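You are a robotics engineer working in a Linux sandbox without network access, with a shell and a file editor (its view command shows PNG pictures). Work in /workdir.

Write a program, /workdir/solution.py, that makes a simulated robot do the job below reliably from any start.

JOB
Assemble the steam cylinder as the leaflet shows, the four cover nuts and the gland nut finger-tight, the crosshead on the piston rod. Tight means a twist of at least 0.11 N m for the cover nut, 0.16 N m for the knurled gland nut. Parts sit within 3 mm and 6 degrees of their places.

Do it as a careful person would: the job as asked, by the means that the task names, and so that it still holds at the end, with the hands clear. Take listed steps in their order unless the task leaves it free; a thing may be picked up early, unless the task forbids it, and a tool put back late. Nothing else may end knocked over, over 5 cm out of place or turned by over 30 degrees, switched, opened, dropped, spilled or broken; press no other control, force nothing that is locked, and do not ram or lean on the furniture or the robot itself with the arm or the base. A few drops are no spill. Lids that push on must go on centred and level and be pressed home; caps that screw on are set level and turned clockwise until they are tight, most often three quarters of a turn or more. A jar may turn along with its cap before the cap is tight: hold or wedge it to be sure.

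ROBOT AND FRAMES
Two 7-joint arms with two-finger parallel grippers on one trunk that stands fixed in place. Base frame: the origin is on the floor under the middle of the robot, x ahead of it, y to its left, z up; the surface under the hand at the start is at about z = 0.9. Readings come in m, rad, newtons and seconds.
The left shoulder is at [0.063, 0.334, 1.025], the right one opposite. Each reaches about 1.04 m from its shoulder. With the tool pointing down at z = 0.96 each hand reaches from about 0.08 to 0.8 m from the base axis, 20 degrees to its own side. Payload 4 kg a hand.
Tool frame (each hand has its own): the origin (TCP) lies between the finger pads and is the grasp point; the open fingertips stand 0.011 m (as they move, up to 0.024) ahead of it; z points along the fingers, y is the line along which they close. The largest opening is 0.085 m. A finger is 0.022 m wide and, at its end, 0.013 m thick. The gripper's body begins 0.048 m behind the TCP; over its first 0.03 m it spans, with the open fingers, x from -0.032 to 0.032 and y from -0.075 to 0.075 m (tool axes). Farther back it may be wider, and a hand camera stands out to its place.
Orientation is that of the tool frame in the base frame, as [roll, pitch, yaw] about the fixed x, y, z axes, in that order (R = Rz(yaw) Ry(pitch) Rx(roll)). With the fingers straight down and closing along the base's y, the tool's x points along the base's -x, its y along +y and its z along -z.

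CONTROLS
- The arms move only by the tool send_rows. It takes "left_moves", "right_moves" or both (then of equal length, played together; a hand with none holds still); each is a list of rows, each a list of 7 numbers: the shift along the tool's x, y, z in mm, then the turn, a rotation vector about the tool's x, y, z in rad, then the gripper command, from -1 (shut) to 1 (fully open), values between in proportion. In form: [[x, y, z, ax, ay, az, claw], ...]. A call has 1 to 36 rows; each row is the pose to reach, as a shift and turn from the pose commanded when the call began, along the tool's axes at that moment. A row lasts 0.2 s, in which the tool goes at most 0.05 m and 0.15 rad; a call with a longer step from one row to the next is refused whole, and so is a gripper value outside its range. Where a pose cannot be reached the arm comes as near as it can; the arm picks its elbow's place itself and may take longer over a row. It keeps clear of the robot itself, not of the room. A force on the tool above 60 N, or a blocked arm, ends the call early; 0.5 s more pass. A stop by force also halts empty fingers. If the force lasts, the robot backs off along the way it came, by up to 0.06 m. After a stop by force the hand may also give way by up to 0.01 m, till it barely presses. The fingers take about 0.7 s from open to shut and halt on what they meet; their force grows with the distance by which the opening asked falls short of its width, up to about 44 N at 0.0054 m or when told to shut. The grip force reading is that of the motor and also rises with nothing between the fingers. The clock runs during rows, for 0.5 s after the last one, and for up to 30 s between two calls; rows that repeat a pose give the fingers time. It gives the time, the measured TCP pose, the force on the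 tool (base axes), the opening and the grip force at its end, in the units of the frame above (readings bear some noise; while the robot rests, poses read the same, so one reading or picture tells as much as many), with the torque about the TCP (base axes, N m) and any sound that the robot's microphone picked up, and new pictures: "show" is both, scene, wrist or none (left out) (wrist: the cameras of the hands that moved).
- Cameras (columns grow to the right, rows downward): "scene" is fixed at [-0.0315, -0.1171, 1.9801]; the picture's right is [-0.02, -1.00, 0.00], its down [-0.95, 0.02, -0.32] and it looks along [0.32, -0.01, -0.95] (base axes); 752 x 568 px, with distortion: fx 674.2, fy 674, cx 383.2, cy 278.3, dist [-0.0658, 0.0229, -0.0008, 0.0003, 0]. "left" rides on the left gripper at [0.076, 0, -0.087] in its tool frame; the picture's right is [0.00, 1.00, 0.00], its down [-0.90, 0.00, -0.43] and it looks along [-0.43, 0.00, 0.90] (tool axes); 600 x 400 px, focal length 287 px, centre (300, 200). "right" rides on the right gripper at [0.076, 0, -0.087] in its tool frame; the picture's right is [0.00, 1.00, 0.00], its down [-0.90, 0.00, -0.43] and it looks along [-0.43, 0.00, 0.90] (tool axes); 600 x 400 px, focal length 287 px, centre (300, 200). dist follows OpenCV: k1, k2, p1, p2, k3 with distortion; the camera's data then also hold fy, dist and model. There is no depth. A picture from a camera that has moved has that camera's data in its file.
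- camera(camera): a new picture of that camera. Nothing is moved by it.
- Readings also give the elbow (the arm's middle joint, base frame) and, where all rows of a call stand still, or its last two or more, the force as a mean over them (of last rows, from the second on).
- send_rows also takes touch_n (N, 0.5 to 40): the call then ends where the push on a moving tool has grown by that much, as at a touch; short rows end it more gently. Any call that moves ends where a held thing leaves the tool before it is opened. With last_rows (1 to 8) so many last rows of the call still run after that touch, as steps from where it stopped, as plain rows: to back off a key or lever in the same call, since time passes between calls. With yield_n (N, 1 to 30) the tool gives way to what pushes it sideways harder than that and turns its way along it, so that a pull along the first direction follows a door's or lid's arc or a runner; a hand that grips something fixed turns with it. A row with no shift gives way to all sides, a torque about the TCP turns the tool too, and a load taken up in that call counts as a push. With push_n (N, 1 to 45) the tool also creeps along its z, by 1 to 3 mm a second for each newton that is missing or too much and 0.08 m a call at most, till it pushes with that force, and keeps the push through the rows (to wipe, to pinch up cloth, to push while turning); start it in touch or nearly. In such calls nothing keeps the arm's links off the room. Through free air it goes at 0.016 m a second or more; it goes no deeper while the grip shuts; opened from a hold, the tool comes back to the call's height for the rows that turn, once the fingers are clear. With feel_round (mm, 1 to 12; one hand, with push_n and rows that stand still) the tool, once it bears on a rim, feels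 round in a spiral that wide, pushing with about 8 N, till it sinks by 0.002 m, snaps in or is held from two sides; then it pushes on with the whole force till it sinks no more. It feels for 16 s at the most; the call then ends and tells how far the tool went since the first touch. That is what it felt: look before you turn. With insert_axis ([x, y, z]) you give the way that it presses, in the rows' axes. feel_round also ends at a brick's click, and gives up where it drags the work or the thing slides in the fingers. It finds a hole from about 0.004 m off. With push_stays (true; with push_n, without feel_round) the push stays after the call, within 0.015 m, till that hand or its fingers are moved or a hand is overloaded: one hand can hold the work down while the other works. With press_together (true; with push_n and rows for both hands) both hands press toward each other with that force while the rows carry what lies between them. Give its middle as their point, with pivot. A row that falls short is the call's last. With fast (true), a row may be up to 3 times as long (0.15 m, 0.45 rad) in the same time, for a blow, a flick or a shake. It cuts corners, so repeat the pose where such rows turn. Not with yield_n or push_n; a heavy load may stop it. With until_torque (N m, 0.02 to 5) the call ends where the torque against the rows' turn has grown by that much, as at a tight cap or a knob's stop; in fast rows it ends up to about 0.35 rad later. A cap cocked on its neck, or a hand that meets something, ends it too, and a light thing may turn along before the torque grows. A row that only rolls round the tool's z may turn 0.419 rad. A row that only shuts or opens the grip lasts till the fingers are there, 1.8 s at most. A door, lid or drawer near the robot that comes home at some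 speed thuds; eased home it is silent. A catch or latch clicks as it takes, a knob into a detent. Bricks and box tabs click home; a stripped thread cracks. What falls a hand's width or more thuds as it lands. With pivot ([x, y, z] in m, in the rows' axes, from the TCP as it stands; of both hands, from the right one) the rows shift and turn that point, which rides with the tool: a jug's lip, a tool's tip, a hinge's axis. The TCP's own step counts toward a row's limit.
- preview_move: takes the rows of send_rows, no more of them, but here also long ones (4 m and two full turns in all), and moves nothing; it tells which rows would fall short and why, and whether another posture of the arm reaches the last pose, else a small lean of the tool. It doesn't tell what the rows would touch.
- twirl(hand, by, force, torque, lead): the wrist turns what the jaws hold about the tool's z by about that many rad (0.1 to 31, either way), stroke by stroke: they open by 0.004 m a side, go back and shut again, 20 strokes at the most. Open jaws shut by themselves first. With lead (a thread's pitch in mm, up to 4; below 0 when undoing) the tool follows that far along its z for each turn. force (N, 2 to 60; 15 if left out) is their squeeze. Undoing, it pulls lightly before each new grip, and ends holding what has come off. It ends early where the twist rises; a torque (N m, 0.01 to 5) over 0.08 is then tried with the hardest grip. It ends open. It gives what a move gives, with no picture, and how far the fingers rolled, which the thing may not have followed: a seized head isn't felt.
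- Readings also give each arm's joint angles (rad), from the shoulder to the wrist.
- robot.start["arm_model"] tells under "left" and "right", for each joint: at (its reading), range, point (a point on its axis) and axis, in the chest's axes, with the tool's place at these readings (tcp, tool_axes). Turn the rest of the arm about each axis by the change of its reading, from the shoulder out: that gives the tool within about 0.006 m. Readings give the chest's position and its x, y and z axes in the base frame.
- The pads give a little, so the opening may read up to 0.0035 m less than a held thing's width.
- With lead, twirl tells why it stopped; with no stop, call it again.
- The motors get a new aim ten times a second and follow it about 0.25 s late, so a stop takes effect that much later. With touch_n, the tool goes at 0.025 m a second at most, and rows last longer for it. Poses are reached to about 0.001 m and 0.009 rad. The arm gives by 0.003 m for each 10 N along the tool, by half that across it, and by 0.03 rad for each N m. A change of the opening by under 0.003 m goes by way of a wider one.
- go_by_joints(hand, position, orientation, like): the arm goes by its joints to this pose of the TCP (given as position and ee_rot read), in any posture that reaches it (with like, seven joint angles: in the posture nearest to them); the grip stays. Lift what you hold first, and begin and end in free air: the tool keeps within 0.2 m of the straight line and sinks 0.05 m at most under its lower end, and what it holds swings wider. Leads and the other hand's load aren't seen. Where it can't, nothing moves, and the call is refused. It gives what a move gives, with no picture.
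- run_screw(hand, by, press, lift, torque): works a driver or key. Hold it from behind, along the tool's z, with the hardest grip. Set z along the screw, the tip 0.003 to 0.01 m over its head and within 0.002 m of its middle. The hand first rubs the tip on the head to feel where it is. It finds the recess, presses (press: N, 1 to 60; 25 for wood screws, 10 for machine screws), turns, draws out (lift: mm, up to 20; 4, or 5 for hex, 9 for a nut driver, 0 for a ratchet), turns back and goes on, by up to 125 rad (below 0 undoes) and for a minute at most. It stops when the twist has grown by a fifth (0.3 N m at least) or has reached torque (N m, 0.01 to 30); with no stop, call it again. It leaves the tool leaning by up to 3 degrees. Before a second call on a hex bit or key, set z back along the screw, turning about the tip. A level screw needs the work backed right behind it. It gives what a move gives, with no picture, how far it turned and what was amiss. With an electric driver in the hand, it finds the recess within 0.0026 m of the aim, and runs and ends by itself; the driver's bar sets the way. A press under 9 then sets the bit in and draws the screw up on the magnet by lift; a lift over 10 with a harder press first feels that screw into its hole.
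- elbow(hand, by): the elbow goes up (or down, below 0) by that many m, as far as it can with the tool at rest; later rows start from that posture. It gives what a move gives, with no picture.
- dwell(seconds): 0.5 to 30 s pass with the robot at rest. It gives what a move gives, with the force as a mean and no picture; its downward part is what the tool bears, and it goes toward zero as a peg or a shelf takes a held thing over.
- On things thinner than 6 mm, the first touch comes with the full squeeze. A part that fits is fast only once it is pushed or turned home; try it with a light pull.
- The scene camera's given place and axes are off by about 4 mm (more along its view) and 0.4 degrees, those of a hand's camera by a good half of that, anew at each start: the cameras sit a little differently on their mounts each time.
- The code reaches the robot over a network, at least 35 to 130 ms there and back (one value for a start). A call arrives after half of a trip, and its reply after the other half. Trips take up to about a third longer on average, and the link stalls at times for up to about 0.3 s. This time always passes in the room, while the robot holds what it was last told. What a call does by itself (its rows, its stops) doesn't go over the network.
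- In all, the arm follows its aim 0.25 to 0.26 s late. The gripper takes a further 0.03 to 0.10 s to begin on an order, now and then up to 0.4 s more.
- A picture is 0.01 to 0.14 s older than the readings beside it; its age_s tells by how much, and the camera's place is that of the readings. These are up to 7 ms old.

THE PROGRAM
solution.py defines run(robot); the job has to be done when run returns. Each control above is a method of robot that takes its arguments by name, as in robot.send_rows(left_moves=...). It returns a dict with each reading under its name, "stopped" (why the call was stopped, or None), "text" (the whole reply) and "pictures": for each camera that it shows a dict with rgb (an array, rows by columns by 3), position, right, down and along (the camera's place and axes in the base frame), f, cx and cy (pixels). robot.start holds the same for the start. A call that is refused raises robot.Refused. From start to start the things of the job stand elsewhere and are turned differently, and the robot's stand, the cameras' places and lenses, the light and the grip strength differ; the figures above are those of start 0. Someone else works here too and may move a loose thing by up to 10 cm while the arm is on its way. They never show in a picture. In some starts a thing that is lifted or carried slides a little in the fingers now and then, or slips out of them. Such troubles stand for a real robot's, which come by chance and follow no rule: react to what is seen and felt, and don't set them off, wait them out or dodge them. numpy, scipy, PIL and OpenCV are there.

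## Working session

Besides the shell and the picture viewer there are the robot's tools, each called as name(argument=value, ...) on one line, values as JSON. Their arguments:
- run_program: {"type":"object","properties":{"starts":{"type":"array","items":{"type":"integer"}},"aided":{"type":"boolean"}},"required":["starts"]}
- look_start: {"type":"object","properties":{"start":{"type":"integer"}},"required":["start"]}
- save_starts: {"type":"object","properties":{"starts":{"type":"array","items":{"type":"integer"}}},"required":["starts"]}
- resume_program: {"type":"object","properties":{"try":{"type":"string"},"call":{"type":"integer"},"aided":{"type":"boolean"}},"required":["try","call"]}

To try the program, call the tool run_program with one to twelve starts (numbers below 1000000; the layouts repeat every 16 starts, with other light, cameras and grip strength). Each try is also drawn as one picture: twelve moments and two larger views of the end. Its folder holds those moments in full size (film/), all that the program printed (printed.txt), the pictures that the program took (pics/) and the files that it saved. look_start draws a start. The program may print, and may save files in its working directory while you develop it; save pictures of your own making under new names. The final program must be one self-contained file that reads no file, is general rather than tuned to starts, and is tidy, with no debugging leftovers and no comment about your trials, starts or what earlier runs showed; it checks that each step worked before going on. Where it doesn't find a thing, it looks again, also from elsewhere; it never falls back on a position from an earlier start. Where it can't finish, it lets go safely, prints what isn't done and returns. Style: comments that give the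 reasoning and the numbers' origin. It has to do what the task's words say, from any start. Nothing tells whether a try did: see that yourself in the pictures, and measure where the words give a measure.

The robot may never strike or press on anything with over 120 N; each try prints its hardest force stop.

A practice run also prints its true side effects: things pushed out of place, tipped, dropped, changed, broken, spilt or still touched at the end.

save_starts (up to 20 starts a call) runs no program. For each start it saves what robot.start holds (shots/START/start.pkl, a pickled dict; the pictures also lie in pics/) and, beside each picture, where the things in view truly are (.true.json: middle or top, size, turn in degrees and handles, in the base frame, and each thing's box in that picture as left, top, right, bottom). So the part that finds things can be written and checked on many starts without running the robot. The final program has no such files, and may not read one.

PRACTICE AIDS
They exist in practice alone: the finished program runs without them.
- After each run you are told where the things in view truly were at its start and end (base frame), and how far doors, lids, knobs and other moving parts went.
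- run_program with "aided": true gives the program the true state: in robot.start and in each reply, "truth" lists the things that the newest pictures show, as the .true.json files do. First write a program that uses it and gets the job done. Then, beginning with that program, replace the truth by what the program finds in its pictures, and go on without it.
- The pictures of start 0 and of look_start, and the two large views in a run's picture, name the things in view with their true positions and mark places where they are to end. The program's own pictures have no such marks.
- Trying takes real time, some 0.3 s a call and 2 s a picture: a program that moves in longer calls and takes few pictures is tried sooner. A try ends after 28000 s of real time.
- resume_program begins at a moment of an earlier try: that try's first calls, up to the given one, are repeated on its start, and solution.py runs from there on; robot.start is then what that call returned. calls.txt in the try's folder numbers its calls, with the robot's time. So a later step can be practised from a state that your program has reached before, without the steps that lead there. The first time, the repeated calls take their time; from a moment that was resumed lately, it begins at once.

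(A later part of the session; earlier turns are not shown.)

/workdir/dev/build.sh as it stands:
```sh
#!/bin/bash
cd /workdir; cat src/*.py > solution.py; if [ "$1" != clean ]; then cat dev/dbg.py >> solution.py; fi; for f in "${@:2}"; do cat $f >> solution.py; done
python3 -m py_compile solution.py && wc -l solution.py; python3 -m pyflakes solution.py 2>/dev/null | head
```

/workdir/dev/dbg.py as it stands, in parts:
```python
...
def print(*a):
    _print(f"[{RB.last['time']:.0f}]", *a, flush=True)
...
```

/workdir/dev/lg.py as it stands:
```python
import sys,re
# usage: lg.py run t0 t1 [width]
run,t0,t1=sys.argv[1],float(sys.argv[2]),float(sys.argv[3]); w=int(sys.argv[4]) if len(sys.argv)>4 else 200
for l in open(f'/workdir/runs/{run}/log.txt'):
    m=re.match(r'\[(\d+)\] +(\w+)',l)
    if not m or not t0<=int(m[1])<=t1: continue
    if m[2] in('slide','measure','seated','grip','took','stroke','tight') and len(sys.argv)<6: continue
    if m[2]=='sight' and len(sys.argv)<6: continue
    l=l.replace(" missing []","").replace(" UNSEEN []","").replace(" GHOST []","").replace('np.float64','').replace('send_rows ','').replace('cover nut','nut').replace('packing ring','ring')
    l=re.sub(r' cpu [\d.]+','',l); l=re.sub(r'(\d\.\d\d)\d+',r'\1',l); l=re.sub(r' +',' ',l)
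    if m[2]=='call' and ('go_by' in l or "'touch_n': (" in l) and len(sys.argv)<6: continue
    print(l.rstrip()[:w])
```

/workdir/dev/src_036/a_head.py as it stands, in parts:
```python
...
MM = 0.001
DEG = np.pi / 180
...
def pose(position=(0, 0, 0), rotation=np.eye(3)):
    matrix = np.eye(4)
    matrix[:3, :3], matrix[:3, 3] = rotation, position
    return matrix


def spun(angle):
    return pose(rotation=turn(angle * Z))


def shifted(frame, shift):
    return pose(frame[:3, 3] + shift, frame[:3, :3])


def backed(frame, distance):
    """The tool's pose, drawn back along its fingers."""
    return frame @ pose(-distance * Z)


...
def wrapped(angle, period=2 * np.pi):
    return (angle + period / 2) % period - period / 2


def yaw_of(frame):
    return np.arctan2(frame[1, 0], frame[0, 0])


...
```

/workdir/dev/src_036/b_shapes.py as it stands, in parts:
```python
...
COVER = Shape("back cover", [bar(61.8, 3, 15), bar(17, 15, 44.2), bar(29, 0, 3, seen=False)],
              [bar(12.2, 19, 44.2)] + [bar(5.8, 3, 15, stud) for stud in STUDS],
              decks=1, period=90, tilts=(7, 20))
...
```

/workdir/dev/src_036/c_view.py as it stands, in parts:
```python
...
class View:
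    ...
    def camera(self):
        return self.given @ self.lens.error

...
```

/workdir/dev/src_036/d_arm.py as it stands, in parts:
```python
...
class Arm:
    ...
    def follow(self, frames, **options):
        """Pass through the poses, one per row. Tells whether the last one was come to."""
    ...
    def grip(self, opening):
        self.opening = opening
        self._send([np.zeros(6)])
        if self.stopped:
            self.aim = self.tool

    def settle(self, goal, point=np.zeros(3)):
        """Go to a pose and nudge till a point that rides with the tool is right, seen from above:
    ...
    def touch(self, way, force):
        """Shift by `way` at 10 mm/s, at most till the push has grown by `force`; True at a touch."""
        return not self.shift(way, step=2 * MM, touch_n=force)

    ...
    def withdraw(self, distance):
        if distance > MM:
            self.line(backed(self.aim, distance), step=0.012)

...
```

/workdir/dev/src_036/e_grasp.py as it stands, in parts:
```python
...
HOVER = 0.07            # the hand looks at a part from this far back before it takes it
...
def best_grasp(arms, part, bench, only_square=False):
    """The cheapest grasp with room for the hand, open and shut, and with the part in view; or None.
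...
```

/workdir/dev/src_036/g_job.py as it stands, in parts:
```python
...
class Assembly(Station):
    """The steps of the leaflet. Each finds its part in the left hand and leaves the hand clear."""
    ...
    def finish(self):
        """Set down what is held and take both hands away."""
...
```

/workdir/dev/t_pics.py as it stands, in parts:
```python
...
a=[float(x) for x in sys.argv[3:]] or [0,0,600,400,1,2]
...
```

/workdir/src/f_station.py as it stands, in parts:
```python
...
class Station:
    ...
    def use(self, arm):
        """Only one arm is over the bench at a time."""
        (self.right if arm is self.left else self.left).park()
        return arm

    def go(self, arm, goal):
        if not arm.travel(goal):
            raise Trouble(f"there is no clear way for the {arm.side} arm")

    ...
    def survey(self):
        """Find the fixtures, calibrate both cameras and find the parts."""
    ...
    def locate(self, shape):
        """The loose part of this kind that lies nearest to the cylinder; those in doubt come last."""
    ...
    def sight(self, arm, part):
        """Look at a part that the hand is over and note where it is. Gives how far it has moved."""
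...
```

run_program(starts=[234], aided=true)

```text
start 234: the program crashed; ended at 122 s after 56 calls; force stops 0; side effects: cy cover is still touched; picture: runs/038_start234/film.png
truly, at the start (base frame, m): piston with rod middle [0.595, 0.356, 0.972], turned 112.0 degrees; copper gasket middle [0.361, 0.41, 0.915], turned -90.0 degrees; back cover middle [0.544, 0.537, 0.922], turned 16.0 degrees; neck bush middle [0.602, 0.247, 0.904], turned -168.0 degrees; packing ring middle [0.411, -0.166, 0.904], turned 70.0 degrees; packing ring middle [0.381, -0.248, 0.904], turned -72.0 degrees; crosshead middle [0.384, -0.094, 0.935], turned -90.0 degrees; cover nut middle [0.555, 0.229, 0.904], turned 61.0 degrees; cover nut middle [0.388, 0.109, 0.909], turned -68.0 degrees; cover nut middle [0.309, -0.285, 0.904], turned -85.0 degrees; cover nut middle [0.461, 0.119, 0.904], turned 7.0 degrees; knurled gland nut middle [0.317, -0.184, 0.908], turned -89.0 degrees; cylinder leaflet middle [0.552, -0.13, 1.033], turned -90.0 degrees
truly, at the end (base frame, m): piston with rod middle [0.595, 0.356, 0.972], turned 112.0 degrees; copper gasket middle [0.361, 0.41, 0.915], turned -90.0 degrees; back cover middle [0.544, 0.538, 0.923], turned 16.0 degrees; neck bush middle [0.602, 0.247, 0.904], turned -168.0 degrees; packing ring middle [0.411, -0.166, 0.904], turned 70.0 degrees; packing ring middle [0.381, -0.248, 0.904], turned -72.0 degrees; crosshead middle [0.384, -0.094, 0.935], turned -90.0 degrees; cover nut middle [0.555, 0.229, 0.904], turned 61.0 degrees; cover nut middle [0.388, 0.109, 0.909], turned -68.0 degrees; cover nut middle [0.309, -0.285, 0.904], turned -85.0 degrees; cover nut middle [0.461, 0.119, 0.904], turned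 7.0 degrees; knurled gland nut middle [0.317, -0.184, 0.908], turned -89.0 degrees; left fitting bench drawer middle [0.468, 0.481, 0.777], slid to 0.0 (shut 0.0, open 0.445); steel parts dish middle [0.776, 0.4, 0.921], turned -90.0 degrees; vice jaw middle [0.261, 0.67, 0.97], slid to 0.0 (shut 0.0, open 0.08); job card middle [0.736, 0.23, 0.9], turned -84.0 degrees
truly, parts that move: vice jaw slides from 0 (shut) to 80 (open) mm: 0 at the start, 0 to 0 on the way, 0 at the end; left fitting bench drawer slides from 0 (shut) to 445 (open) mm: 0 at the start, 0 to 0 on the way, 0 at the end; vice screw bar turns from 0 (shut) to 200 (open) degrees: 0 at the start, 0 to 0 on the way, 0 at the end
Traceback (most recent call last):
  File "solution.py", line 2148, in run
    _run(RB)
    ~~~~^^^^
  File "solution.py", line 2176, in exp_run
    arm.grip(0.0); T0 = RB.last['time']; series(f'--- {mode} {roll} gripped', 1)
                                         ~~~~~~^^^^^^^^^^^^^^^^^^^^^^^^^^^^^^^^^
  File "solution.py", line 2158, in series
    if t: out.append((round(r['time'] - T0, 2), round(within(arm.tool, np.array(t[0]['centre']))[2] / MM, 1)))
                            ~^^^^^^^^
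KeyError: 'time'
```

```bash
cd /workdir; sed -i "s/(round(r\['time'\] - T0, 2), round(within(arm.tool, np.array(t\[0\]\['centre'\]))\[2\] \/ MM, 1))/float(round(within(arm.tool, np.array(t[0]['centre']))[2] \/ MM, 1))/" dev/x6.py; grep -n "out.append" dev/x6.py; dev/build.sh x dev/x6.py
```

```text
8:            if t: out.append(float(round(within(arm.tool, np.array(t[0]['centre']))[2] / MM, 1)))
2186 solution.py
```

run_program(starts=[234], aided=true)

```text
start 234: the program ran to its end; ended at 251 s after 203 calls; force stops 0; side effects: none; picture: runs/039_start234/film.png
truly, at the start (base frame, m): piston with rod middle [0.595, 0.356, 0.972], turned 112.0 degrees; copper gasket middle [0.361, 0.41, 0.915], turned -90.0 degrees; back cover middle [0.544, 0.537, 0.922], turned 16.0 degrees; neck bush middle [0.602, 0.247, 0.904], turned -168.0 degrees; packing ring middle [0.411, -0.166, 0.904], turned 70.0 degrees; packing ring middle [0.381, -0.248, 0.904], turned -72.0 degrees; crosshead middle [0.384, -0.094, 0.935], turned -90.0 degrees; cover nut middle [0.555, 0.229, 0.904], turned 61.0 degrees; cover nut middle [0.388, 0.109, 0.909], turned -68.0 degrees; cover nut middle [0.309, -0.285, 0.904], turned -85.0 degrees; cover nut middle [0.461, 0.119, 0.904], turned 7.0 degrees; knurled gland nut middle [0.317, -0.184, 0.908], turned -89.0 degrees; cylinder leaflet middle [0.552, -0.13, 1.033], turned -90.0 degrees
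truly, at the end (base frame, m): piston with rod middle [0.595, 0.356, 0.972], turned 112.0 degrees; copper gasket middle [0.361, 0.41, 0.915], turned -90.0 degrees; back cover middle [0.54, 0.541, 0.922], turned 35.0 degrees; neck bush middle [0.602, 0.247, 0.904], turned -168.0 degrees; packing ring middle [0.411, -0.166, 0.904], turned 70.0 degrees; packing ring middle [0.381, -0.248, 0.904], turned -72.0 degrees; crosshead middle [0.384, -0.094, 0.935], turned -90.0 degrees; cover nut middle [0.555, 0.229, 0.904], turned 61.0 degrees; cover nut middle [0.388, 0.109, 0.909], turned -68.0 degrees; cover nut middle [0.309, -0.285, 0.904], turned -85.0 degrees; cover nut middle [0.461, 0.119, 0.904], turned 7.0 degrees; knurled gland nut middle [0.317, -0.184, 0.908], turned -89.0 degrees; vice jaw middle [0.261, 0.67, 0.97], slid to 0.0 (shut 0.0, open 0.08); vice screw bar middle [0.186, 0.67, 0.946], turned to 0.0 degrees (shut 0.0, open 200.0); safety goggles middle [0.386, -0.77, 0.937], turned -80.0 degrees; chip brush middle [0.436, -0.51, 0.908], turned 5.0 degrees
truly, parts that move: vice jaw slides from 0 (shut) to 80 (open) mm: 0 at the start, 0 to 0 on the way, 0 at the end; left fitting bench drawer slides from 0 (shut) to 445 (open) mm: 0 at the start, 0 to 0 on the way, 0 at the end; vice screw bar turns from 0 (shut) to 200 (open) degrees: 0 at the start, 0 to 0 on the way, 0 at the end
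[115] --- plain 0 gripped [17.7] tilt 0 w 34.3 g 20.0 F [-0.3 -1.9  0.3]
[117] lifted [17.3, 17.3, 17.3, 17.3, 17.3, 17.3, 17.3, 17.3] tilt 0 w 34.3 g 19.8 F [ -0.5  -0.3 -10.9]
[134] --- wide 0 gripped [18.4] tilt 0 w 34.6 g 19.6 F [ 1.1  0.5 -0.1]
[135] lifted [25.1, 29.1, 32.1, 39.1, 47.1, 48.1, 48.1, 48.1] tilt 0 w 34.6 g 19.9 F [  1.1   0.2 -11. ]
[150] asked 0.03 0.0343 10.0
[151] asked 0.026 0.0343 19.2
[152] asked 0.02 0.0343 19.7
[152] asked 0.01 0.0343 19.6
[153] --- partial 0 gripped [17.7] tilt 0 w 34.3 g 20.0 F [ 0.9 -0.1 -0.4]
[155] lifted [17.3, 17.3, 16.3, 17.3, 17.3, 17.3, 17.3, 17.3] tilt 0 w 34.3 g 19.9 F [ -0.2   0.9 -10.9]
[169] --- plain 11 gripped [18.7] tilt 0 w 34.5 g 19.4 F [ 0.3 -1.  -0.5]
[170] lifted [25.3, 27.3, 29.3, 30.3, 31.3, 33.3, 34.3, 35.3] tilt 0 w 34.5 g 18.3 F [  0.2  -0.9 -12.9]
[186] --- tiltx 0 gripped [16.8] tilt 0 w 34.5 g 20.1 F [-0.5 -0.2  0.3]
[188] lifted [16.9, 16.9, 16.9, 16.9, 16.9, 16.9, 16.9, 16.9] tilt 29 w 34.5 g 19.8 F [ -0.3   0.1 -11. ]
[204] --- tilty 0 gripped [17.3] tilt 0 w 34.6 g 19.3 F [-1.3 -1.6  0.4]
[206] lifted [20.5, 24.0, 27.9, 25.7, 28.3, 30.1, 32.7, 39.2] tilt 1 w 34.6 g 20.5 F [ -1.7   1.9 -14. ]
[222] --- pitched 0 gripped [22.0] tilt 0 w 34.2 g 19.7 F [ 0.1  0.  -0.2]
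[223] lifted [27.8, 32.8, 35.2, 49.0, 49.9, 49.9, 49.9, 49.9] tilt 0 w 34.2 g 20.4 F [ -1.1   0.1 -11.4]
[238] --- off 0 gripped [17.5] tilt 0 w 34.2 g 19.5 F [-0.2  0.1 -1.1]
[240] lifted [17.1, 17.1, 16.1, 16.1, 16.1, 16.1, 16.1, 16.1] tilt 0 w 34.2 g 19.6 F [  0.5  -1.  -12.4]
```

```bash
cd /workdir; cat > dev/x6.py <<'EOF'
# heavy cover experiment
def exp_run(robot):
    job = Assembly(robot); job.survey(); arm = job.use(job.left)
    def cover():
        robot.camera(camera='left'); return [t for t in RB.truth if t['name'] == 'back cover'][0]
    part = job.locate(COVER); grasp = best_grasp([arm], part, job.bench, only_square=True)
    arm.opening = grasp.pinch.opening
    job.go(arm, backed(grasp.tool, HOVER)); job.sight(arm, part)
    R0 = grasp.tool[:3, :3]; z0 = grasp.tool[2, 3]
    for deep, off in ((.006, 0), (.006, .007), (0, 0)):
      for roll in np.arange(0, 46, 3.75):
        t = cover()
        tool = pose(np.r_[np.array(t['centre'][:2]) - (0.0005, 0), z0 - deep], R0) @ spun(roll * DEG) @ pose((off, 0, 0))
        arm.settle(tool); arm.grip(0.0); w = arm.width; g = RB.last['left_grip_force']
        t = cover(); rel = wrapped(t['yaw'] - yaw_of(arm.tool) / DEG, 90); a = t['centre'][2] - arm.tool[2, 3]
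        arm.follow([shifted(arm.aim, k * .003 * Z) for k in (1, 2, 3, 4, 4, 4, 4, 4, 4, 4, 4, 4)])
        t = cover(); F = arm.force[2]
        print(deep, off, 'rel', round(rel, 1), 'w', round(w / MM, 1), 'g', g, RB.last['left_grip_force'], 'slid', round((a - t['centre'][2] + arm.tool[2, 3]) / MM), 'F', F)
        arm.touch(-.014 * Z, 6) if t['centre'][2] > .924 else None
        arm.grip(.043)
    arm.withdraw(.07)
    job.finish()
_run = exp_run
EOF
dev/build.sh x dev/x6.py
```

```text
2173 solution.py
```

run_program(starts=[234], aided=true)

```text
start 234: the program ran to its end; ended at 463 s after 412 calls; force stops 0; side effects: none; picture: runs/040_start234/film.png
truly, at the start (base frame, m): piston with rod middle [0.595, 0.356, 0.972], turned 112.0 degrees; copper gasket middle [0.361, 0.41, 0.915], turned -90.0 degrees; back cover middle [0.544, 0.537, 0.922], turned 16.0 degrees; neck bush middle [0.602, 0.247, 0.904], turned -168.0 degrees; packing ring middle [0.411, -0.166, 0.904], turned 70.0 degrees; packing ring middle [0.381, -0.248, 0.904], turned -72.0 degrees; crosshead middle [0.384, -0.094, 0.935], turned -90.0 degrees; cover nut middle [0.555, 0.229, 0.904], turned 61.0 degrees; cover nut middle [0.388, 0.109, 0.909], turned -68.0 degrees; cover nut middle [0.309, -0.285, 0.904], turned -85.0 degrees; cover nut middle [0.461, 0.119, 0.904], turned 7.0 degrees; knurled gland nut middle [0.317, -0.184, 0.908], turned -89.0 degrees; cylinder leaflet middle [0.552, -0.13, 1.033], turned -90.0 degrees
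truly, at the end (base frame, m): piston with rod middle [0.595, 0.356, 0.972], turned 112.0 degrees; copper gasket middle [0.361, 0.41, 0.915], turned -90.0 degrees; back cover middle [0.536, 0.531, 0.922], turned -97.0 degrees; neck bush middle [0.602, 0.247, 0.904], turned -168.0 degrees; packing ring middle [0.411, -0.166, 0.904], turned 70.0 degrees; packing ring middle [0.381, -0.248, 0.904], turned -72.0 degrees; crosshead middle [0.384, -0.094, 0.935], turned -90.0 degrees; cover nut middle [0.555, 0.229, 0.904], turned 61.0 degrees; cover nut middle [0.388, 0.109, 0.909], turned -68.0 degrees; cover nut middle [0.309, -0.285, 0.904], turned -85.0 degrees; cover nut middle [0.461, 0.119, 0.904], turned 7.0 degrees; knurled gland nut middle [0.317, -0.184, 0.908], turned -89.0 degrees; vice jaw middle [0.261, 0.67, 0.97], slid to 0.0 (shut 0.0, open 0.08); vice screw bar middle [0.186, 0.67, 0.946], turned to 0.0 degrees (shut 0.0, open 200.0); safety goggles middle [0.386, -0.77, 0.937], turned -80.0 degrees; chip brush middle [0.436, -0.51, 0.908], turned 5.0 degrees
truly, parts that move: vice jaw slides from 0 (shut) to 80 (open) mm: 0 at the start, 0 to 0 on the way, 0 at the end; left fitting bench drawer slides from 0 (shut) to 445 (open) mm: 0 at the start, 0 to 0 on the way, 0 at the end; vice screw bar turns from 0 (shut) to 200 (open) degrees: 0 at the start, 0 to 0 on the way, 0 at the end
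[123] 0.006 0 rel 30.1 w 34.7 g 20.3 19.9 slid 10 F -9.8
[129] 0.006 0 rel 33.7 w 34.3 g 19.7 19.4 slid 8 F -11.0
[137] 0.006 0 rel 41.2 w 34.3 g 19.4 20.1 slid 9 F -8.7
[147] 0.006 0 rel 41.2 w 34.3 g 19.5 19.5 slid 13 F -9.9
[154] 0.006 0 rel 40.9 w 34.5 g 20.1 19.4 slid 7 F -10.5
[163] 0.006 0 rel 41.6 w 34.5 g 19.4 19.9 slid 7 F -11.1
[170] 0.006 0 rel 41.3 w 34.5 g 19.9 20.0 slid 11 F -9.8
[179] 0.006 0 rel 41.2 w 34.5 g 20.0 19.7 slid 11 F -12.0
[186] 0.006 0 rel 42.1 w 34.3 g 19.7 20.1 slid 8 F -10.6
[196] 0.006 0 rel 40.8 w 34.3 g 19.3 19.6 slid 8 F -10.1
[205] 0.006 0 rel 41.4 w 34.1 g 19.7 19.8 slid 9 F -9.8
[215] 0.006 0 rel 41.0 w 34.3 g 20.1 20.0 slid 8 F -10.5
[224] 0.006 0 rel 41.9 w 34.3 g 20.1 19.7 slid 7 F -10.0
[235] 0.006 0.007 rel -6.9 w 34.4 g 19.9 19.2 slid 0 F -11.8
[245] 0.006 0.007 rel -3.4 w 34.7 g 20.1 19.2 slid 0 F -11.0
[257] 0.006 0.007 rel -0.3 w 34.7 g 20.2 20.0 slid 14 F -6.7
[264] 0.006 0.007 rel -2.9 w 34.1 g 20.0 20.2 slid 13 F -9.0
[274] 0.006 0.007 rel -4.3 w 34.1 g 19.4 19.7 slid 9 F -10.8
[282] 0.006 0.007 rel -4.2 w 34.5 g 19.4 20.2 slid 9 F -8.4
[290] 0.006 0.007 rel -4.4 w 34.3 g 19.6 20.0 slid 0 F -11.4
[302] 0.006 0.007 rel -0.9 w 34.4 g 19.4 19.2 slid 9 F -7.8
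[312] 0.006 0.007 rel -2.0 w 34.4 g 20.3 19.9 slid 8 F -10.2
[322] 0.006 0.007 rel -3.3 w 34.4 g 20.0 19.9 slid -1 F -10.3
[330] 0.006 0.007 rel 0.7 w 34.5 g 20.0 19.6 slid 9 F -11.0
[339] 0.006 0.007 rel 5.2 w 34.2 g 19.7 19.5 slid 8 F -11.0
[347] 0.006 0.007 rel 11.9 w 34.4 g 20.0 19.8 slid 11 F -10.8
[357] 0 0 rel -36.8 w 34.4 g 19.8 19.2 slid 9 F -10.8
[368] 0 0 rel -34.4 w 34.5 g 20.0 20.1 slid 9 F -10.5
[376] 0 0 rel -34.7 w 34.4 g 19.4 19.3 slid 8 F -10.5
[387] 0 0 rel -33.7 w 34.3 g 20.3 19.5 slid 9 F -10.6
[397] 0 0 rel -34.0 w 34.6 g 19.4 19.7 slid 13 F -9.3
[404] 0 0 rel -34.4 w 34.5 g 19.7 19.6 slid 7 F -10.0
[412] 0 0 rel -33.7 w 34.3 g 20.3 19.9 slid 11 F -11.3
[418] 0 0 rel -33.9 w 34.5 g 20.1 19.5 slid 7 F -10.9
[428] 0 0 rel -34.1 w 34.6 g 20.0 20.1 slid 12 F -10.4
[434] 0 0 rel -34.3 w 34.6 g 20.1 19.9 slid 9 F -11.7
[442] 0 0 rel -34.7 w 34.4 g 20.0 19.4 slid 7 F -11.2
[450] 0 0 rel -33.8 w 34.6 g 20.1 20.0 slid 11 F -9.6
[456] 0 0 rel -34.1 w 34.4 g 20.1 19.4 slid 9 F -10.9
```

```bash
cd /workdir; cat runs/036_start243/printed.txt | head -20; grep -a "tight\|TROUBLE\|seated\|took" runs/036_start243/log.txt | awk '{ if ($2=="tight") { if ($3==0) printf "\n%s idle %s: ", $1, $4; printf "%s ", $5 } else printf "\n%s", substr($0,1,100) }' | cut -c1-170 | sed -n 8,75p
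```

```text
[81] done: finding the things
[153] done: gasket
[201] done: piston
[261] done: room round the cylinder
[313] done: back cover
[479] done: cover nut 1
[870] done: cover nut 2
[1043] done: cover nut 3
[1388] done: cover nut 4
[1439] done: neck bush
[1448] trying again: the packing ring is not where it was
[1490] done: packing ring 1
[1526] done: packing ring 2
[1645] done: gland nut
[1692] done: crosshead
[276] took True 34.40
[313] seated back cover 0.61 [ 0.6  0.8 -0.3] 0.27 true-est [ 0.2  0.  -0.3] tilt 0 dyaw -0 z 0.998
[329] took True 16.90
[462] idle -0.02: 0.21 0.22 0.27 
[490] took True 16.80
[631] idle -0.01: 0.16 0.28 0.25 0.25 0.28 0.18 0.22 0.17 0.18 0.14 0.11 0.07 0.06 0.05 
[674] idle -0.00: 0.23 0.27 0.22 0.14 0.16 0.18 0.13 0.08 0.03 
[704] idle 0.00: 0.27 0.24 0.21 0.19 0.19 0.20 0.18 0.10 0.10 0.07 0.04 
[744] idle -0.00: 0.25 0.24 0.21 0.20 0.15 0.15 0.13 0.13 0.10 0.04 
[780] idle -0.01: 0.27 0.22 0.20 0.15 0.18 0.13 0.12 0.12 0.06 0.09 0.05 0.07 0.02 
[813] idle 0.00: 0.24 0.18 0.18 0.22 0.16 0.14 0.08 0.06 0.12 0.04 
[840] idle 0.02: 0.22 0.19 0.13 0.17 0.11 0.13 0.09 0.06 0.08 0.03 
[863] idle -0.01: 0.26 
[883] took True 17.00
[1030] idle 0.01: 0.18 0.20 0.30 
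[1062] took True 19.40
[1085] took True 17.10
[1236] idle 0.01: 0.23 0.24 0.28 0.24 0.23 0.24 0.20 0.15 0.12 0.15 0.14 0.06 0.07 0.07 
[1287] idle -0.01: 0.17 0.15 0.14 0.20 0.14 0.14 0.12 0.07 0.09 0.03 
[1310] idle 0.01: 0.21 0.17 0.21 0.20 0.14 0.14 0.10 0.15 0.09 0.06 0.03 
[1343] idle 0.00: 0.24 0.21 0.22 0.18 0.21 0.14 0.10 0.09 0.08 0.06 0.04 
[1381] idle -0.02: 0.24 
[1402] took True 24.10
[1446] TROUBLE the packing ring is not where it was pic 64 call 1050
[1474] took True 24.00
[1502] took True 23.80
[1540] took True 45.00
[1620] idle 0.00: 0.27 0.26 0.28 
[1645] seated gland nut 0.80 [0.9 0.8 0. ] 0.76 true-est [0.2 0.  0.5] tilt 0 dyaw 0 z 1.033
[1658] took True 22.10
[1692] seated crosshead 0.67 [ 1.   0.3 -0.4] 0.25 true-est [ 0.3  0.  -0. ] tilt 0 dyaw -0 z 1.051
```

```bash
cd /workdir; python3 dev/lg.py 036_start224 1060 1420 190 all | grep -v "stroke\|tight\|go_by\|call" | head -40; echo; python3 dev/lg.py 036_start247 1150 1400 190 all | grep -v "stroke\|tight\|go_by\|call" | head -30; sed -n '/^def is_reddish/,$p' src/c_wfit.py
```

```text
[1206] stock 66 ring[192, 99, 4] 0.73
[1206] take bush[-103, -197, 12] 0.73 left cost 0.02 lean 0.00
[1224] sight ring[-103, -197, 11] 0.79 pic 67 moved inf true-est [296. 297.2 -7.5] tilt 0 dyaw 0 z 0.9
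[1224] took False 32.90
[1292] stock 80 missing ['ring', 'neck bush'] UNSEEN [('neck bush', [-102, -196, 12], 0)] GHOST ['ring[-103, -197, 11] 0.79']
[1371] stock 93 missing ['ring', 'neck bush'] UNSEEN [('neck bush', [-102, -196, 12], 0)] GHOST ['ring[-103, -197, 11] 0.79']

[1222] take bush[192, 100, 4] 1.00 left cost 0.13 lean 0.00
[1226] sight ring[192, 100, 4] 0.76 pic 55 moved inf true-est [-338.8 -57.9 0.5] tilt 0 dyaw 0 z 0.9
[1226] took False 33.00
[1298] stock 68 bush[192, 100, 4] 0.76
[1298] take bush[192, 100, 4] 0.76 left cost 0.01 lean 0.00
[1308] sight bush[191, 100, 4] 0.78 pic 69 moved 0.25 true-est [ 0.4 -0.9 0. ] tilt 0 dyaw 0 z 0.9
[1311] sight bush[191, 100, 4] 0.74 pic 70 moved 0.07 true-est [ 0.4 -0.9 0. ] tilt 0 dyaw 0 z 0.9
[1315] grip neck bush 0.63 pic 71 d [-0.6 0.5 0. ] turn [-0. -0.1 -0. ] true-est [-0.1 -0.3 1. ] tilt 0 dyaw 0 z 0.9 w 23.60
[1317] took True 23.60
[1320] grip neck bush 0.73 pic 72 d [-0.1 0. 5.7] turn [ 0. -0.6 0. ] true-est [-0.2 0.1 1. ] tilt 1 dyaw 0 z 1.07 w 23.60
[1328] slide gate 24.00 gap -1.74 F [-0.9 -0.5 0.1]
[1333] proud -0.15 []
[1335] take ring[-147, 43, 4] 0.81 left cost 0.01 lean 0.00
[1338] sight ring[-147, 43, 4] 0.85 pic 73 moved 0.23 true-est [-0. -0.7 0.3] tilt 0 dyaw 0 z 0.9
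[1341] sight ring[-147, 43, 4] 0.81 pic 74 moved 0.35 true-est [-0.3 -0.8 0.3] tilt 0 dyaw 0 z 0.9
[1346] grip ring 0.73 pic 75 d [-1. 0.4 0.1] turn [-0. -0.3 -0. ] true-est [ 0.1 -0.3 0.3] tilt 0 dyaw 0 z 0.9 w 23.60
[1348] took True 23.60
[1351] grip ring 0.70 pic 76 d [-0.4 0.1 0.3] turn [-0. -1.1 -0. ] true-est [ 0.3 -0.7 0.6] tilt 0 dyaw 0 z 1.08 w 23.60
[1360] slide gate 24.00 gap -0.26 F [-0.2 -1.3 0.6]
[1365] proud 0.13 []
[1367] take ring[-48, -215, 12] 0.78 left cost 0.13 lean 0.00
[1372] sight ring[-48, -215, 12] 0.85 pic 77 moved 0.50 true-est [ 0.4 -1.7 0.6] tilt 0 dyaw 0 z 0.90
[1375] sight ring[-48, -215, 12] 0.78 pic 78 moved 0.64 true-est [ 0.9 -1.3 0.6] tilt 0 dyaw 0 z 0.90
[1379] grip ring 0.66 pic 79 d [-0.8 0.5 0. ] turn [-0. 0.3 0. ] true-est [ 0.5 -1. 0.6] tilt 0 dyaw 0 z 0.90 w 24.10
[1381] took True 24.10
[1385] grip ring 0.75 pic 80 d [-0.3 -0. 1. ] turn [-0. -1.3 -0. ] true-est [ 0.5 -0. 1.7] tilt 1 dyaw 0 z 1.08 w 24.10
[1396] slide gate 24.00 gap -0.95 F [0.2 0.5 2.7]
def is_reddish(part, views, bench):
    """Whether a flat ring's face is of bronze or copper, on which red is over twice blue. On black
    packing, shaped like the bush, and on the steel flange, shaped like the gasket, they are equal."""
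    radius = (part.shape.solids[0].half[0] + part.shape.holes[0].half[0]) / 2
    face = carried(part.frame, radius * heading(np.arange(12) * 30 * DEG) + part.shape.height * Z)
    tones = np.concatenate([view.sample(view.project(face)[None])[
        0, view.shows(face) & ~bench.hides(face, view.eye, [part]), 1] for view in views])
    return len(tones) > 0 and np.median(tones) > 2 * np.log(1.5)


def by_colour(part, views, bench):
    """The part's shape; the neck bush and a packing ring differ only in colour and by 1 mm of height."""
    if part.shape in (BUSH, RING):
        return BUSH if is_reddish(part, views, bench) else RING
    return part.shape


def searches(shape, middle, half, views, bench, tower):
    """Series of fits, the most promising first: of the shape standing, then leaning, then aloft."""
    step = np.clip(shape.reach / 6, 2 * MM, 6 * MM)
    for rotations, step in ((upright(shape, 30 * DEG), step), (leaning(shape, 1), 1.7 * step)):
        places = bench.vacant(middle, half, step)
        if shape is GASKET:                 # it may lie on the rails of its stand, which it hides
            places = np.vstack([places, places + STAND.height * Z])
        if len(rotations):
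            yield (fit_near(shape, place, step, views, bench)
                   for place in peaks(shape, rotations, places, views, bench, step))
    if tower:
        yield fits_aloft(shape, tower, step, views, bench)


def find(shape, count, middle, half, views, bench, least=LIKELY, tower=None):
    """Look for up to `count` things of a shape within `half` (x, y) of a place, and on top of a `tower`;
    add them to the bench. A search for packing rings also turns up the neck bush."""
    def distinct(things):
        kept = []
        for thing in sorted(things, key=lambda thing: -thing.score):
            if all(other.distance(thing.middle) > 4.5 * MM for other in kept):
                kept.append(thing)
        return kept[:count]

    found = []
    for thing in itertools.chain.from_iterable(itertools.islice(fits, 3 + 3 * count) for fits in
                                               searches(shape, middle, half, views, bench, tower)):
        thing.score -= 0.1 * sum(length(thing.middle - blank) < 6 * MM for blank in bench.blanks)
        if thing.score > least and (shape is not GASKET or is_reddish(thing, views, bench)):
            found = distinct(found + [thing])
        if len(found) == count and found[-1].score > max(CERTAIN - LIKELY + least, least):
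            break
    for thing in found:
        thing.shape = by_colour(thing, views, bench)
    bench.things += found
    return found
```

```bash
cd /workdir; cat dev/t_pics.py; cat dev/ld.py; cat dev/t_replay.py; cat dev/stock.py; sed -n 1,110p src/c_view.py
```

```text
import sys,os,cv2,numpy as np
# usage: t_pics.py run pic1,pic2,.. [x0 y0 x1 y1 scale cols]
run=sys.argv[1]; L=sorted([f for f in os.listdir(f'runs/{run}/pics') if f.endswith('.png') and not f.startswith('000')],key=lambda f:int(f.split('_')[0]))
a=[float(x) for x in sys.argv[3:]] or [0,0,600,400,1,2]
x0,y0,x1,y1=map(int,a[:4]); sc=a[4]; cols=int(a[5])
ims=[]
for k in sys.argv[2].split(','):
    f=L[int(k)-1]; im=cv2.imread(f'runs/{run}/pics/{f}')[y0:y1,x0:x1]; im=cv2.resize(im,None,fx=sc,fy=sc,interpolation=cv2.INTER_CUBIC if sc>1 else cv2.INTER_AREA)
    cv2.putText(im,f'{k} {f}',(2,14),0,0.5,(0,0,255),1); ims.append(im)
while len(ims)%cols: ims.append(ims[0]*0)
cv2.imwrite('v/m.png',np.vstack([np.hstack(ims[i:i+cols]) for i in range(0,len(ims),cols)])); print(len(L))
import pickle,time,sys,os
os.environ.setdefault('OMP_NUM_THREADS','1'); os.environ.setdefault('OPENBLAS_NUM_THREADS','1')
for f in sorted(os.listdir('/workdir/src')):
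    if f.endswith('.py'): exec(compile(open('/workdir/src/'+f).read(),f,'exec'))
cv2.setNumThreads(1)
np.set_printoptions(precision=4,suppress=True,linewidth=200)
def load(n,cal=True):
    S=pickle.load(open(f'/workdir/data/{n}/shots.pkl','rb')); C,T=pickle.load(open(f'/workdir/data/{n}/truth.pkl','rb'))
    lens={p['side']:Lens(p,p['tool']) for p in S[:2]}
    if cal:
        for s,e in pickle.load(open(f'/workdir/data/{n}/cal.pkl','rb')).items(): lens[s].error=e
    V=[]
    for p in S:
        v=View(p,lens[p['side']],p['w']); v.side,v.tag,v.rgb=p['side'],p['tag'],p['rgb']; V.append(v)
    return V,C,T,lens
def tour(V,side=None): return [v for v in V if not v.tag.startswith('close') and side in(None,v.side)]
SH={'piston with rod':PISTON,'copper gasket':GASKET,'back cover':COVER,'neck bush':BUSH,'packing ring':RING,'crosshead':CROSSHEAD,'cover nut':NUT,'knurled gland nut':GLAND}
def draw(view,things,bench,centre=None,half=40,sc=4):
    im=view.rgb[:,:,::-1].copy()
    if centre is not None:
        c=view.project(centre).round(); im=cv2.getRectSubPix(im,(2*half+1,2*half+1),tuple(map(float,c))); o=c-half
    else: o=np.zeros(2)
    im=cv2.resize(im,None,fx=sc,fy=sc,interpolation=cv2.INTER_CUBIC)
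    for t in things:
        pts=t.shape.outline(within(t.frame,view.eye))[0]; pts=carried(t.frame,pts); pts=pts[view.shows(pts)]
        for u in (view.project(pts)-o+0.5)*sc-0.5: cv2.circle(im,tuple((u*16).astype(int)),14,(0,255,0),-1,cv2.LINE_AA,4)
    return im
def sheet(ims,cols,out='v/m.png'):
    ims=list(ims)
    while len(ims)%cols: ims.append(ims[0]*0)
    cv2.imwrite(out,np.vstack([np.hstack(ims[i:i+cols]) for i in range(0,len(ims),cols)]))
def label(im,t): cv2.putText(im,t,(2,12),0,0.45,(0,0,255),1); return im
def station(n,C,big=True):
    b=Bench(); F=pickle.load(open(f'/workdir/data/{n}/big.pkl','rb')); del F[3]
    b.things=[Thing(s,f) for s,f in zip((CYLINDER,LEAFLET,BOARD,COVER,GASKET,PISTON),F)][:6 if big else 3]+[Thing(s,F[0]) for s in BYSTANDERS]
    return b
exec(open('/workdir/dev/stock.py').read())
import resource
for run in sys.argv[1:]:
    seenk=set(); run,_,only=run.partition(':')
    for k in ([int(x) for x in only.split(',')] if only else dumps(run)):
        j,V,args=stock(run,k); b=j.bench; T=truths(V)
        key=(len(V)>6,tuple(sorted(tuple(np.round(np.array(t['centre'])/.01)) for t in T)))
        if key in seenk: continue
        seenk.add(key)
        def match(p,t): return SH[t['name']] is p.shape and length(p.middle-t['centre'])<(.005 if p.shape.reach<.05 else .015)
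        for p in j.loose():
            p.score=.65
            if length((p.middle-args[0])[:2])<.005 or ((np.abs(p.middle-args[0])[:2]<args[1]).all() and not any(match(p,t) for t in T) and length((p.middle-j.cylinder.middle)[:2])<.12): b.things.remove(p)
        old=j.loose(); t0=time.process_time(); j.take_stock(V,*args)
        new=[p for p in j.loose() if p not in old]; gone=[p for p in old if p not in j.loose()]
        def tr(p):
            m=[t for t in T if match(p,t)]; return f" ok(T{m[0]['tilt']} {length(p.middle-m[0]['centre'])/MM:.1f})" if m else ' GHOST'
        print(run[4:],k,len(V),f'{time.process_time()-t0:.0f}s','|'.join(f'{rel(j,p)} {p.score:.2f}'+tr(p) for p in new),
              *(['gone',[rel(j,p)+('!' if any(match(p,t) for t in T) else '') for p in gone]] if gone else []),
              *['UNSEEN %s%s T%d'%(t['name'],((t['centre']-j.cylinder.frame[:3,3])/MM).round().astype(int).tolist(),t['tilt']) for t in T if not any(match(p,t) for p in b.things)],flush=True)
print('MB',resource.getrusage(0).ru_maxrss//1024)
exec(open('/workdir/dev/t_plan.py').read().split("\nif __name__")[0])
def stock(run,k,n=None):
    d=pickle.load(open(f'/workdir/runs/{run}/stock{k}.pkl','rb'))
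    n=int(run.split('start')[1])%16
    j=job_of(n); names=dict(ALL); names.update({s.name:s for s in BYSTANDERS})
    j.bench.things[:]=[Thing(names[nm],f) for nm,f,_ in d['things']]; j.fitted=[t for t,x in zip(j.bench.things,d['things']) if x[2]]
    j.cylinder=j.bench.things[0] if j.bench.things[0].shape is CYLINDER else [t for t in j.bench.things if t.shape is CYLINDER][0]
    for a in j.arms: a.lens.mount,a.lens.error=d['lens'][a.side]
    V=[]
    for raw,side,op,pic,truth in d['views']:
        raw=dict(raw,rgb=cv2.imdecode(raw['rgb'],1)); v=View(raw,(j.left if side=='left' else j.right).lens,op); v.rgb,v.truth,v.n=raw['rgb'],truth,pic; V.append(v)
    return j,V,d['args']
import json
def survey_views(run,j):
    L=sorted([f for f in os.listdir(f'runs/{run}/pics') if f.endswith('.png') and not f.startswith('000')],key=lambda f:int(f.split('_')[0]))
    V=[]
    for f in L[2:15]:
        d=json.load(open(f'runs/{run}/pics/{f[:-4]}.json')); d=d.get('camera',d); d['rgb']=cv2.imread(f'runs/{run}/pics/{f}')[:,:,::-1].copy()
        v=View(d,(j.left if 'left' in f else j.right).lens,.0853); v.rgb=d['rgb']; V.append(v)
    return V
def truths(V):
    return list({(t['name'],tuple(t['centre'])):t for v in V for t in v.truth if t['name'] in SH}.values())
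def dumps(run): return sorted(int(f[5:-4]) for f in os.listdir('runs/'+run) if f.startswith('stock'))
# ---------------------------------------------------------------------------------- pictures

EDGE_BINS = 8       # directions into which edges are sorted


def given_pose(picture):
    axes = np.stack([picture["right"], picture["down"], picture["along"]], 1)
    return pose(picture["position"], Rotation.from_matrix(axes).as_matrix())


class Lens:
    """How a camera is said to sit on its hand, and by how much that is wrong."""

    def __init__(self, picture, tool):
        self.mount = np.linalg.inv(tool) @ given_pose(picture)
        self.error = np.eye(4)


class View:
    """A picture from a hand camera, with the places and directions of its edges."""

    def __init__(self, picture, lens, opening):
        self.lens, self.opening = lens, opening
        self.given = given_pose(picture)
        self.tool = self.given @ np.linalg.inv(lens.mount)
        self.focal = picture["f"]
        self.centre = np.array([picture["cx"], picture["cy"]]) - 0.5    # pixel 0 spans 0 to 1
        self.free = np.ones(picture["rgb"].shape[:2], np.uint8)         # not behind the fingers
        for piece in finger_pieces(opening):
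            corners = carried(self.tool @ piece.frame, lattice(*[(-h, h) for h in piece.half]))
            cv2.fillConvexPoly(self.free, cv2.convexHull(self.project(corners).astype(np.int32)), 0)
        self.free = cv2.erode(self.free, np.ones((7, 7)), borderValue=0)
        # Logarithms make a contrast the same in light and shade. The two colour differences
        # count double: grey steel on pale wood differs in little else.
        red, green, blue = np.log(picture["rgb"].astype(np.float32) + 8).transpose(2, 0, 1)
        tones = [(red + green + blue) / 3, 2 * (red - blue), 2 * green - red - blue]
        self._tones = np.dstack([cv2.GaussianBlur(tone, (0, 0), blur) * 4000     # as small integers
                                 for tone, blur in zip(tones, (0.6, 1.1, 1.1))]).astype(np.int16)
        self._evidence = {}

    @property
    def camera(self):
        return self.given @ self.lens.error

    @property
    def eye(self):
        return self.camera[:3, 3]

    def project(self, points):
        points = within(self.camera, points)
        return points[..., :2] / np.maximum(points[..., 2:], 0.01) * self.focal + self.centre

    def on_plane(self, pixels, height):
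        camera = self.camera
        rays = np.c_[(pixels - self.centre) / self.focal, np.ones(len(pixels))] @ camera[:3, :3].T
        return camera[:3, 3] + rays * (height - camera[2, 3]) / rays[:, 2:]

    def shows(self, points):
        """Whether points are in the picture and not behind a finger. The camera lies in the plane
        midway between the fingers, so they cannot hide what is between them."""
        pixels = self.project(points)
        inside = (np.abs(pixels - self.centre) < self.centre - 3).all(-1)
        pixels = (pixels * inside[..., None]).round().astype(int)
        between = np.abs(within(self.tool, points)[..., 1]) < self.opening / 2 - MM
        return inside & ((self.free[pixels[..., 1], pixels[..., 0]] > 0) | between)

    def sharpness(self, point):
        """Pixels to the square mm: the weight of this view against others."""
        return np.float32(self.focal * MM / length(point - self.eye)) ** 2

    def sample(self, pixels):
        """The three tones at these pixels."""
        return cv2.remap(self._tones, pixels.astype(np.float32), None, cv2.INTER_CUBIC,
                         borderMode=cv2.BORDER_REPLICATE) / np.float32(4000)

    def evidence(self, slack):
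        """For each direction and pixel, from 0 to 255: is there such an edge within `slack` px?"""
        if slack not in self._evidence:
            tones = self._tones / np.float32(4000)
            dx, dy = (cv2.Sobel(tones, -1, *order, scale=1 / 8) for order in ((1, 0), (0, 1)))
            double = ((dx + 1j * dy) ** 2).sum(-1)      # twice the angle, so that signs drop out
            size, angle = np.sqrt(np.abs(double)), np.angle(double) / 2
            grid = np.mgrid[:size.shape[0], :size.shape[1]][::-1].astype(np.float32)
            step = np.stack([np.cos(angle), np.sin(angle)])
            crest = np.all([size >= cv2.remap(size, *(grid + way * step), cv2.INTER_LINEAR)
                            for way in (-1, 1)], 0)
            strength = edge_strength(size) * crest * self.free * np.float32(255)
            sides = np.cos(2 * angle), np.sin(2 * angle)
            maps = []
            for double in np.arange(EDGE_BINS, dtype=np.float32) * np.float32(2 * np.pi / EDGE_BINS):
                near = strength * np.maximum(sides[0] * np.cos(double) + sides[1] * np.sin(double), 0) ** 2
                for _ in range(slack):
                    near = np.maximum(near, cv2.dilate(near, np.ones((3, 3))) * 0.6 ** (1 / slack))
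                maps.append(near)
            # In clutter, such as print, there are edges of all directions: they prove little.
            self._evidence[slack] = np.maximum(maps - 0.6 * np.mean(maps, 0), 0).astype(np.uint8)
        return self._evidence[slack]

    def edge_normals(self, points, tangents):
        pixels = self.project(points)
        along = unit(self.project(points + MM * tangents) - pixels)
        return pixels, along[..., ::-1] * (1, -1)

    def nearest_edges(self, pixels, normals, slack):
        """How far along its normal each pixel is from a like edge, and how sure that edge is."""
        steps = np.arange(-2 * slack - 1, 2 * slack + 1.1, 0.5)
        lines = pixels[:, None] + normals[:, None] * steps[:, None]
        sideways = normals[:, None, ::-1] * (0.75, -0.75)
        left, right = np.split(self.sample(np.vstack([lines + sideways, lines - sideways])), 2)
        across = length((left + right)[:, 2:] - (left + right)[:, :-2]) / 2
```

```bash
cd /workdir; python3 dev/t_pics.py 036_start224 67 200 100 400 300 2 1; cp v/m.png v/a.png; python3 dev/t_pics.py 036_start247 55,69 200 100 400 300 2 2; python3 -c "
import cv2,numpy as np
cv2.imwrite('v/m.png',np.hstack([cv2.imread('v/a.png'),cv2.imread('v/m.png')]))"
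```

```text
295
94
```

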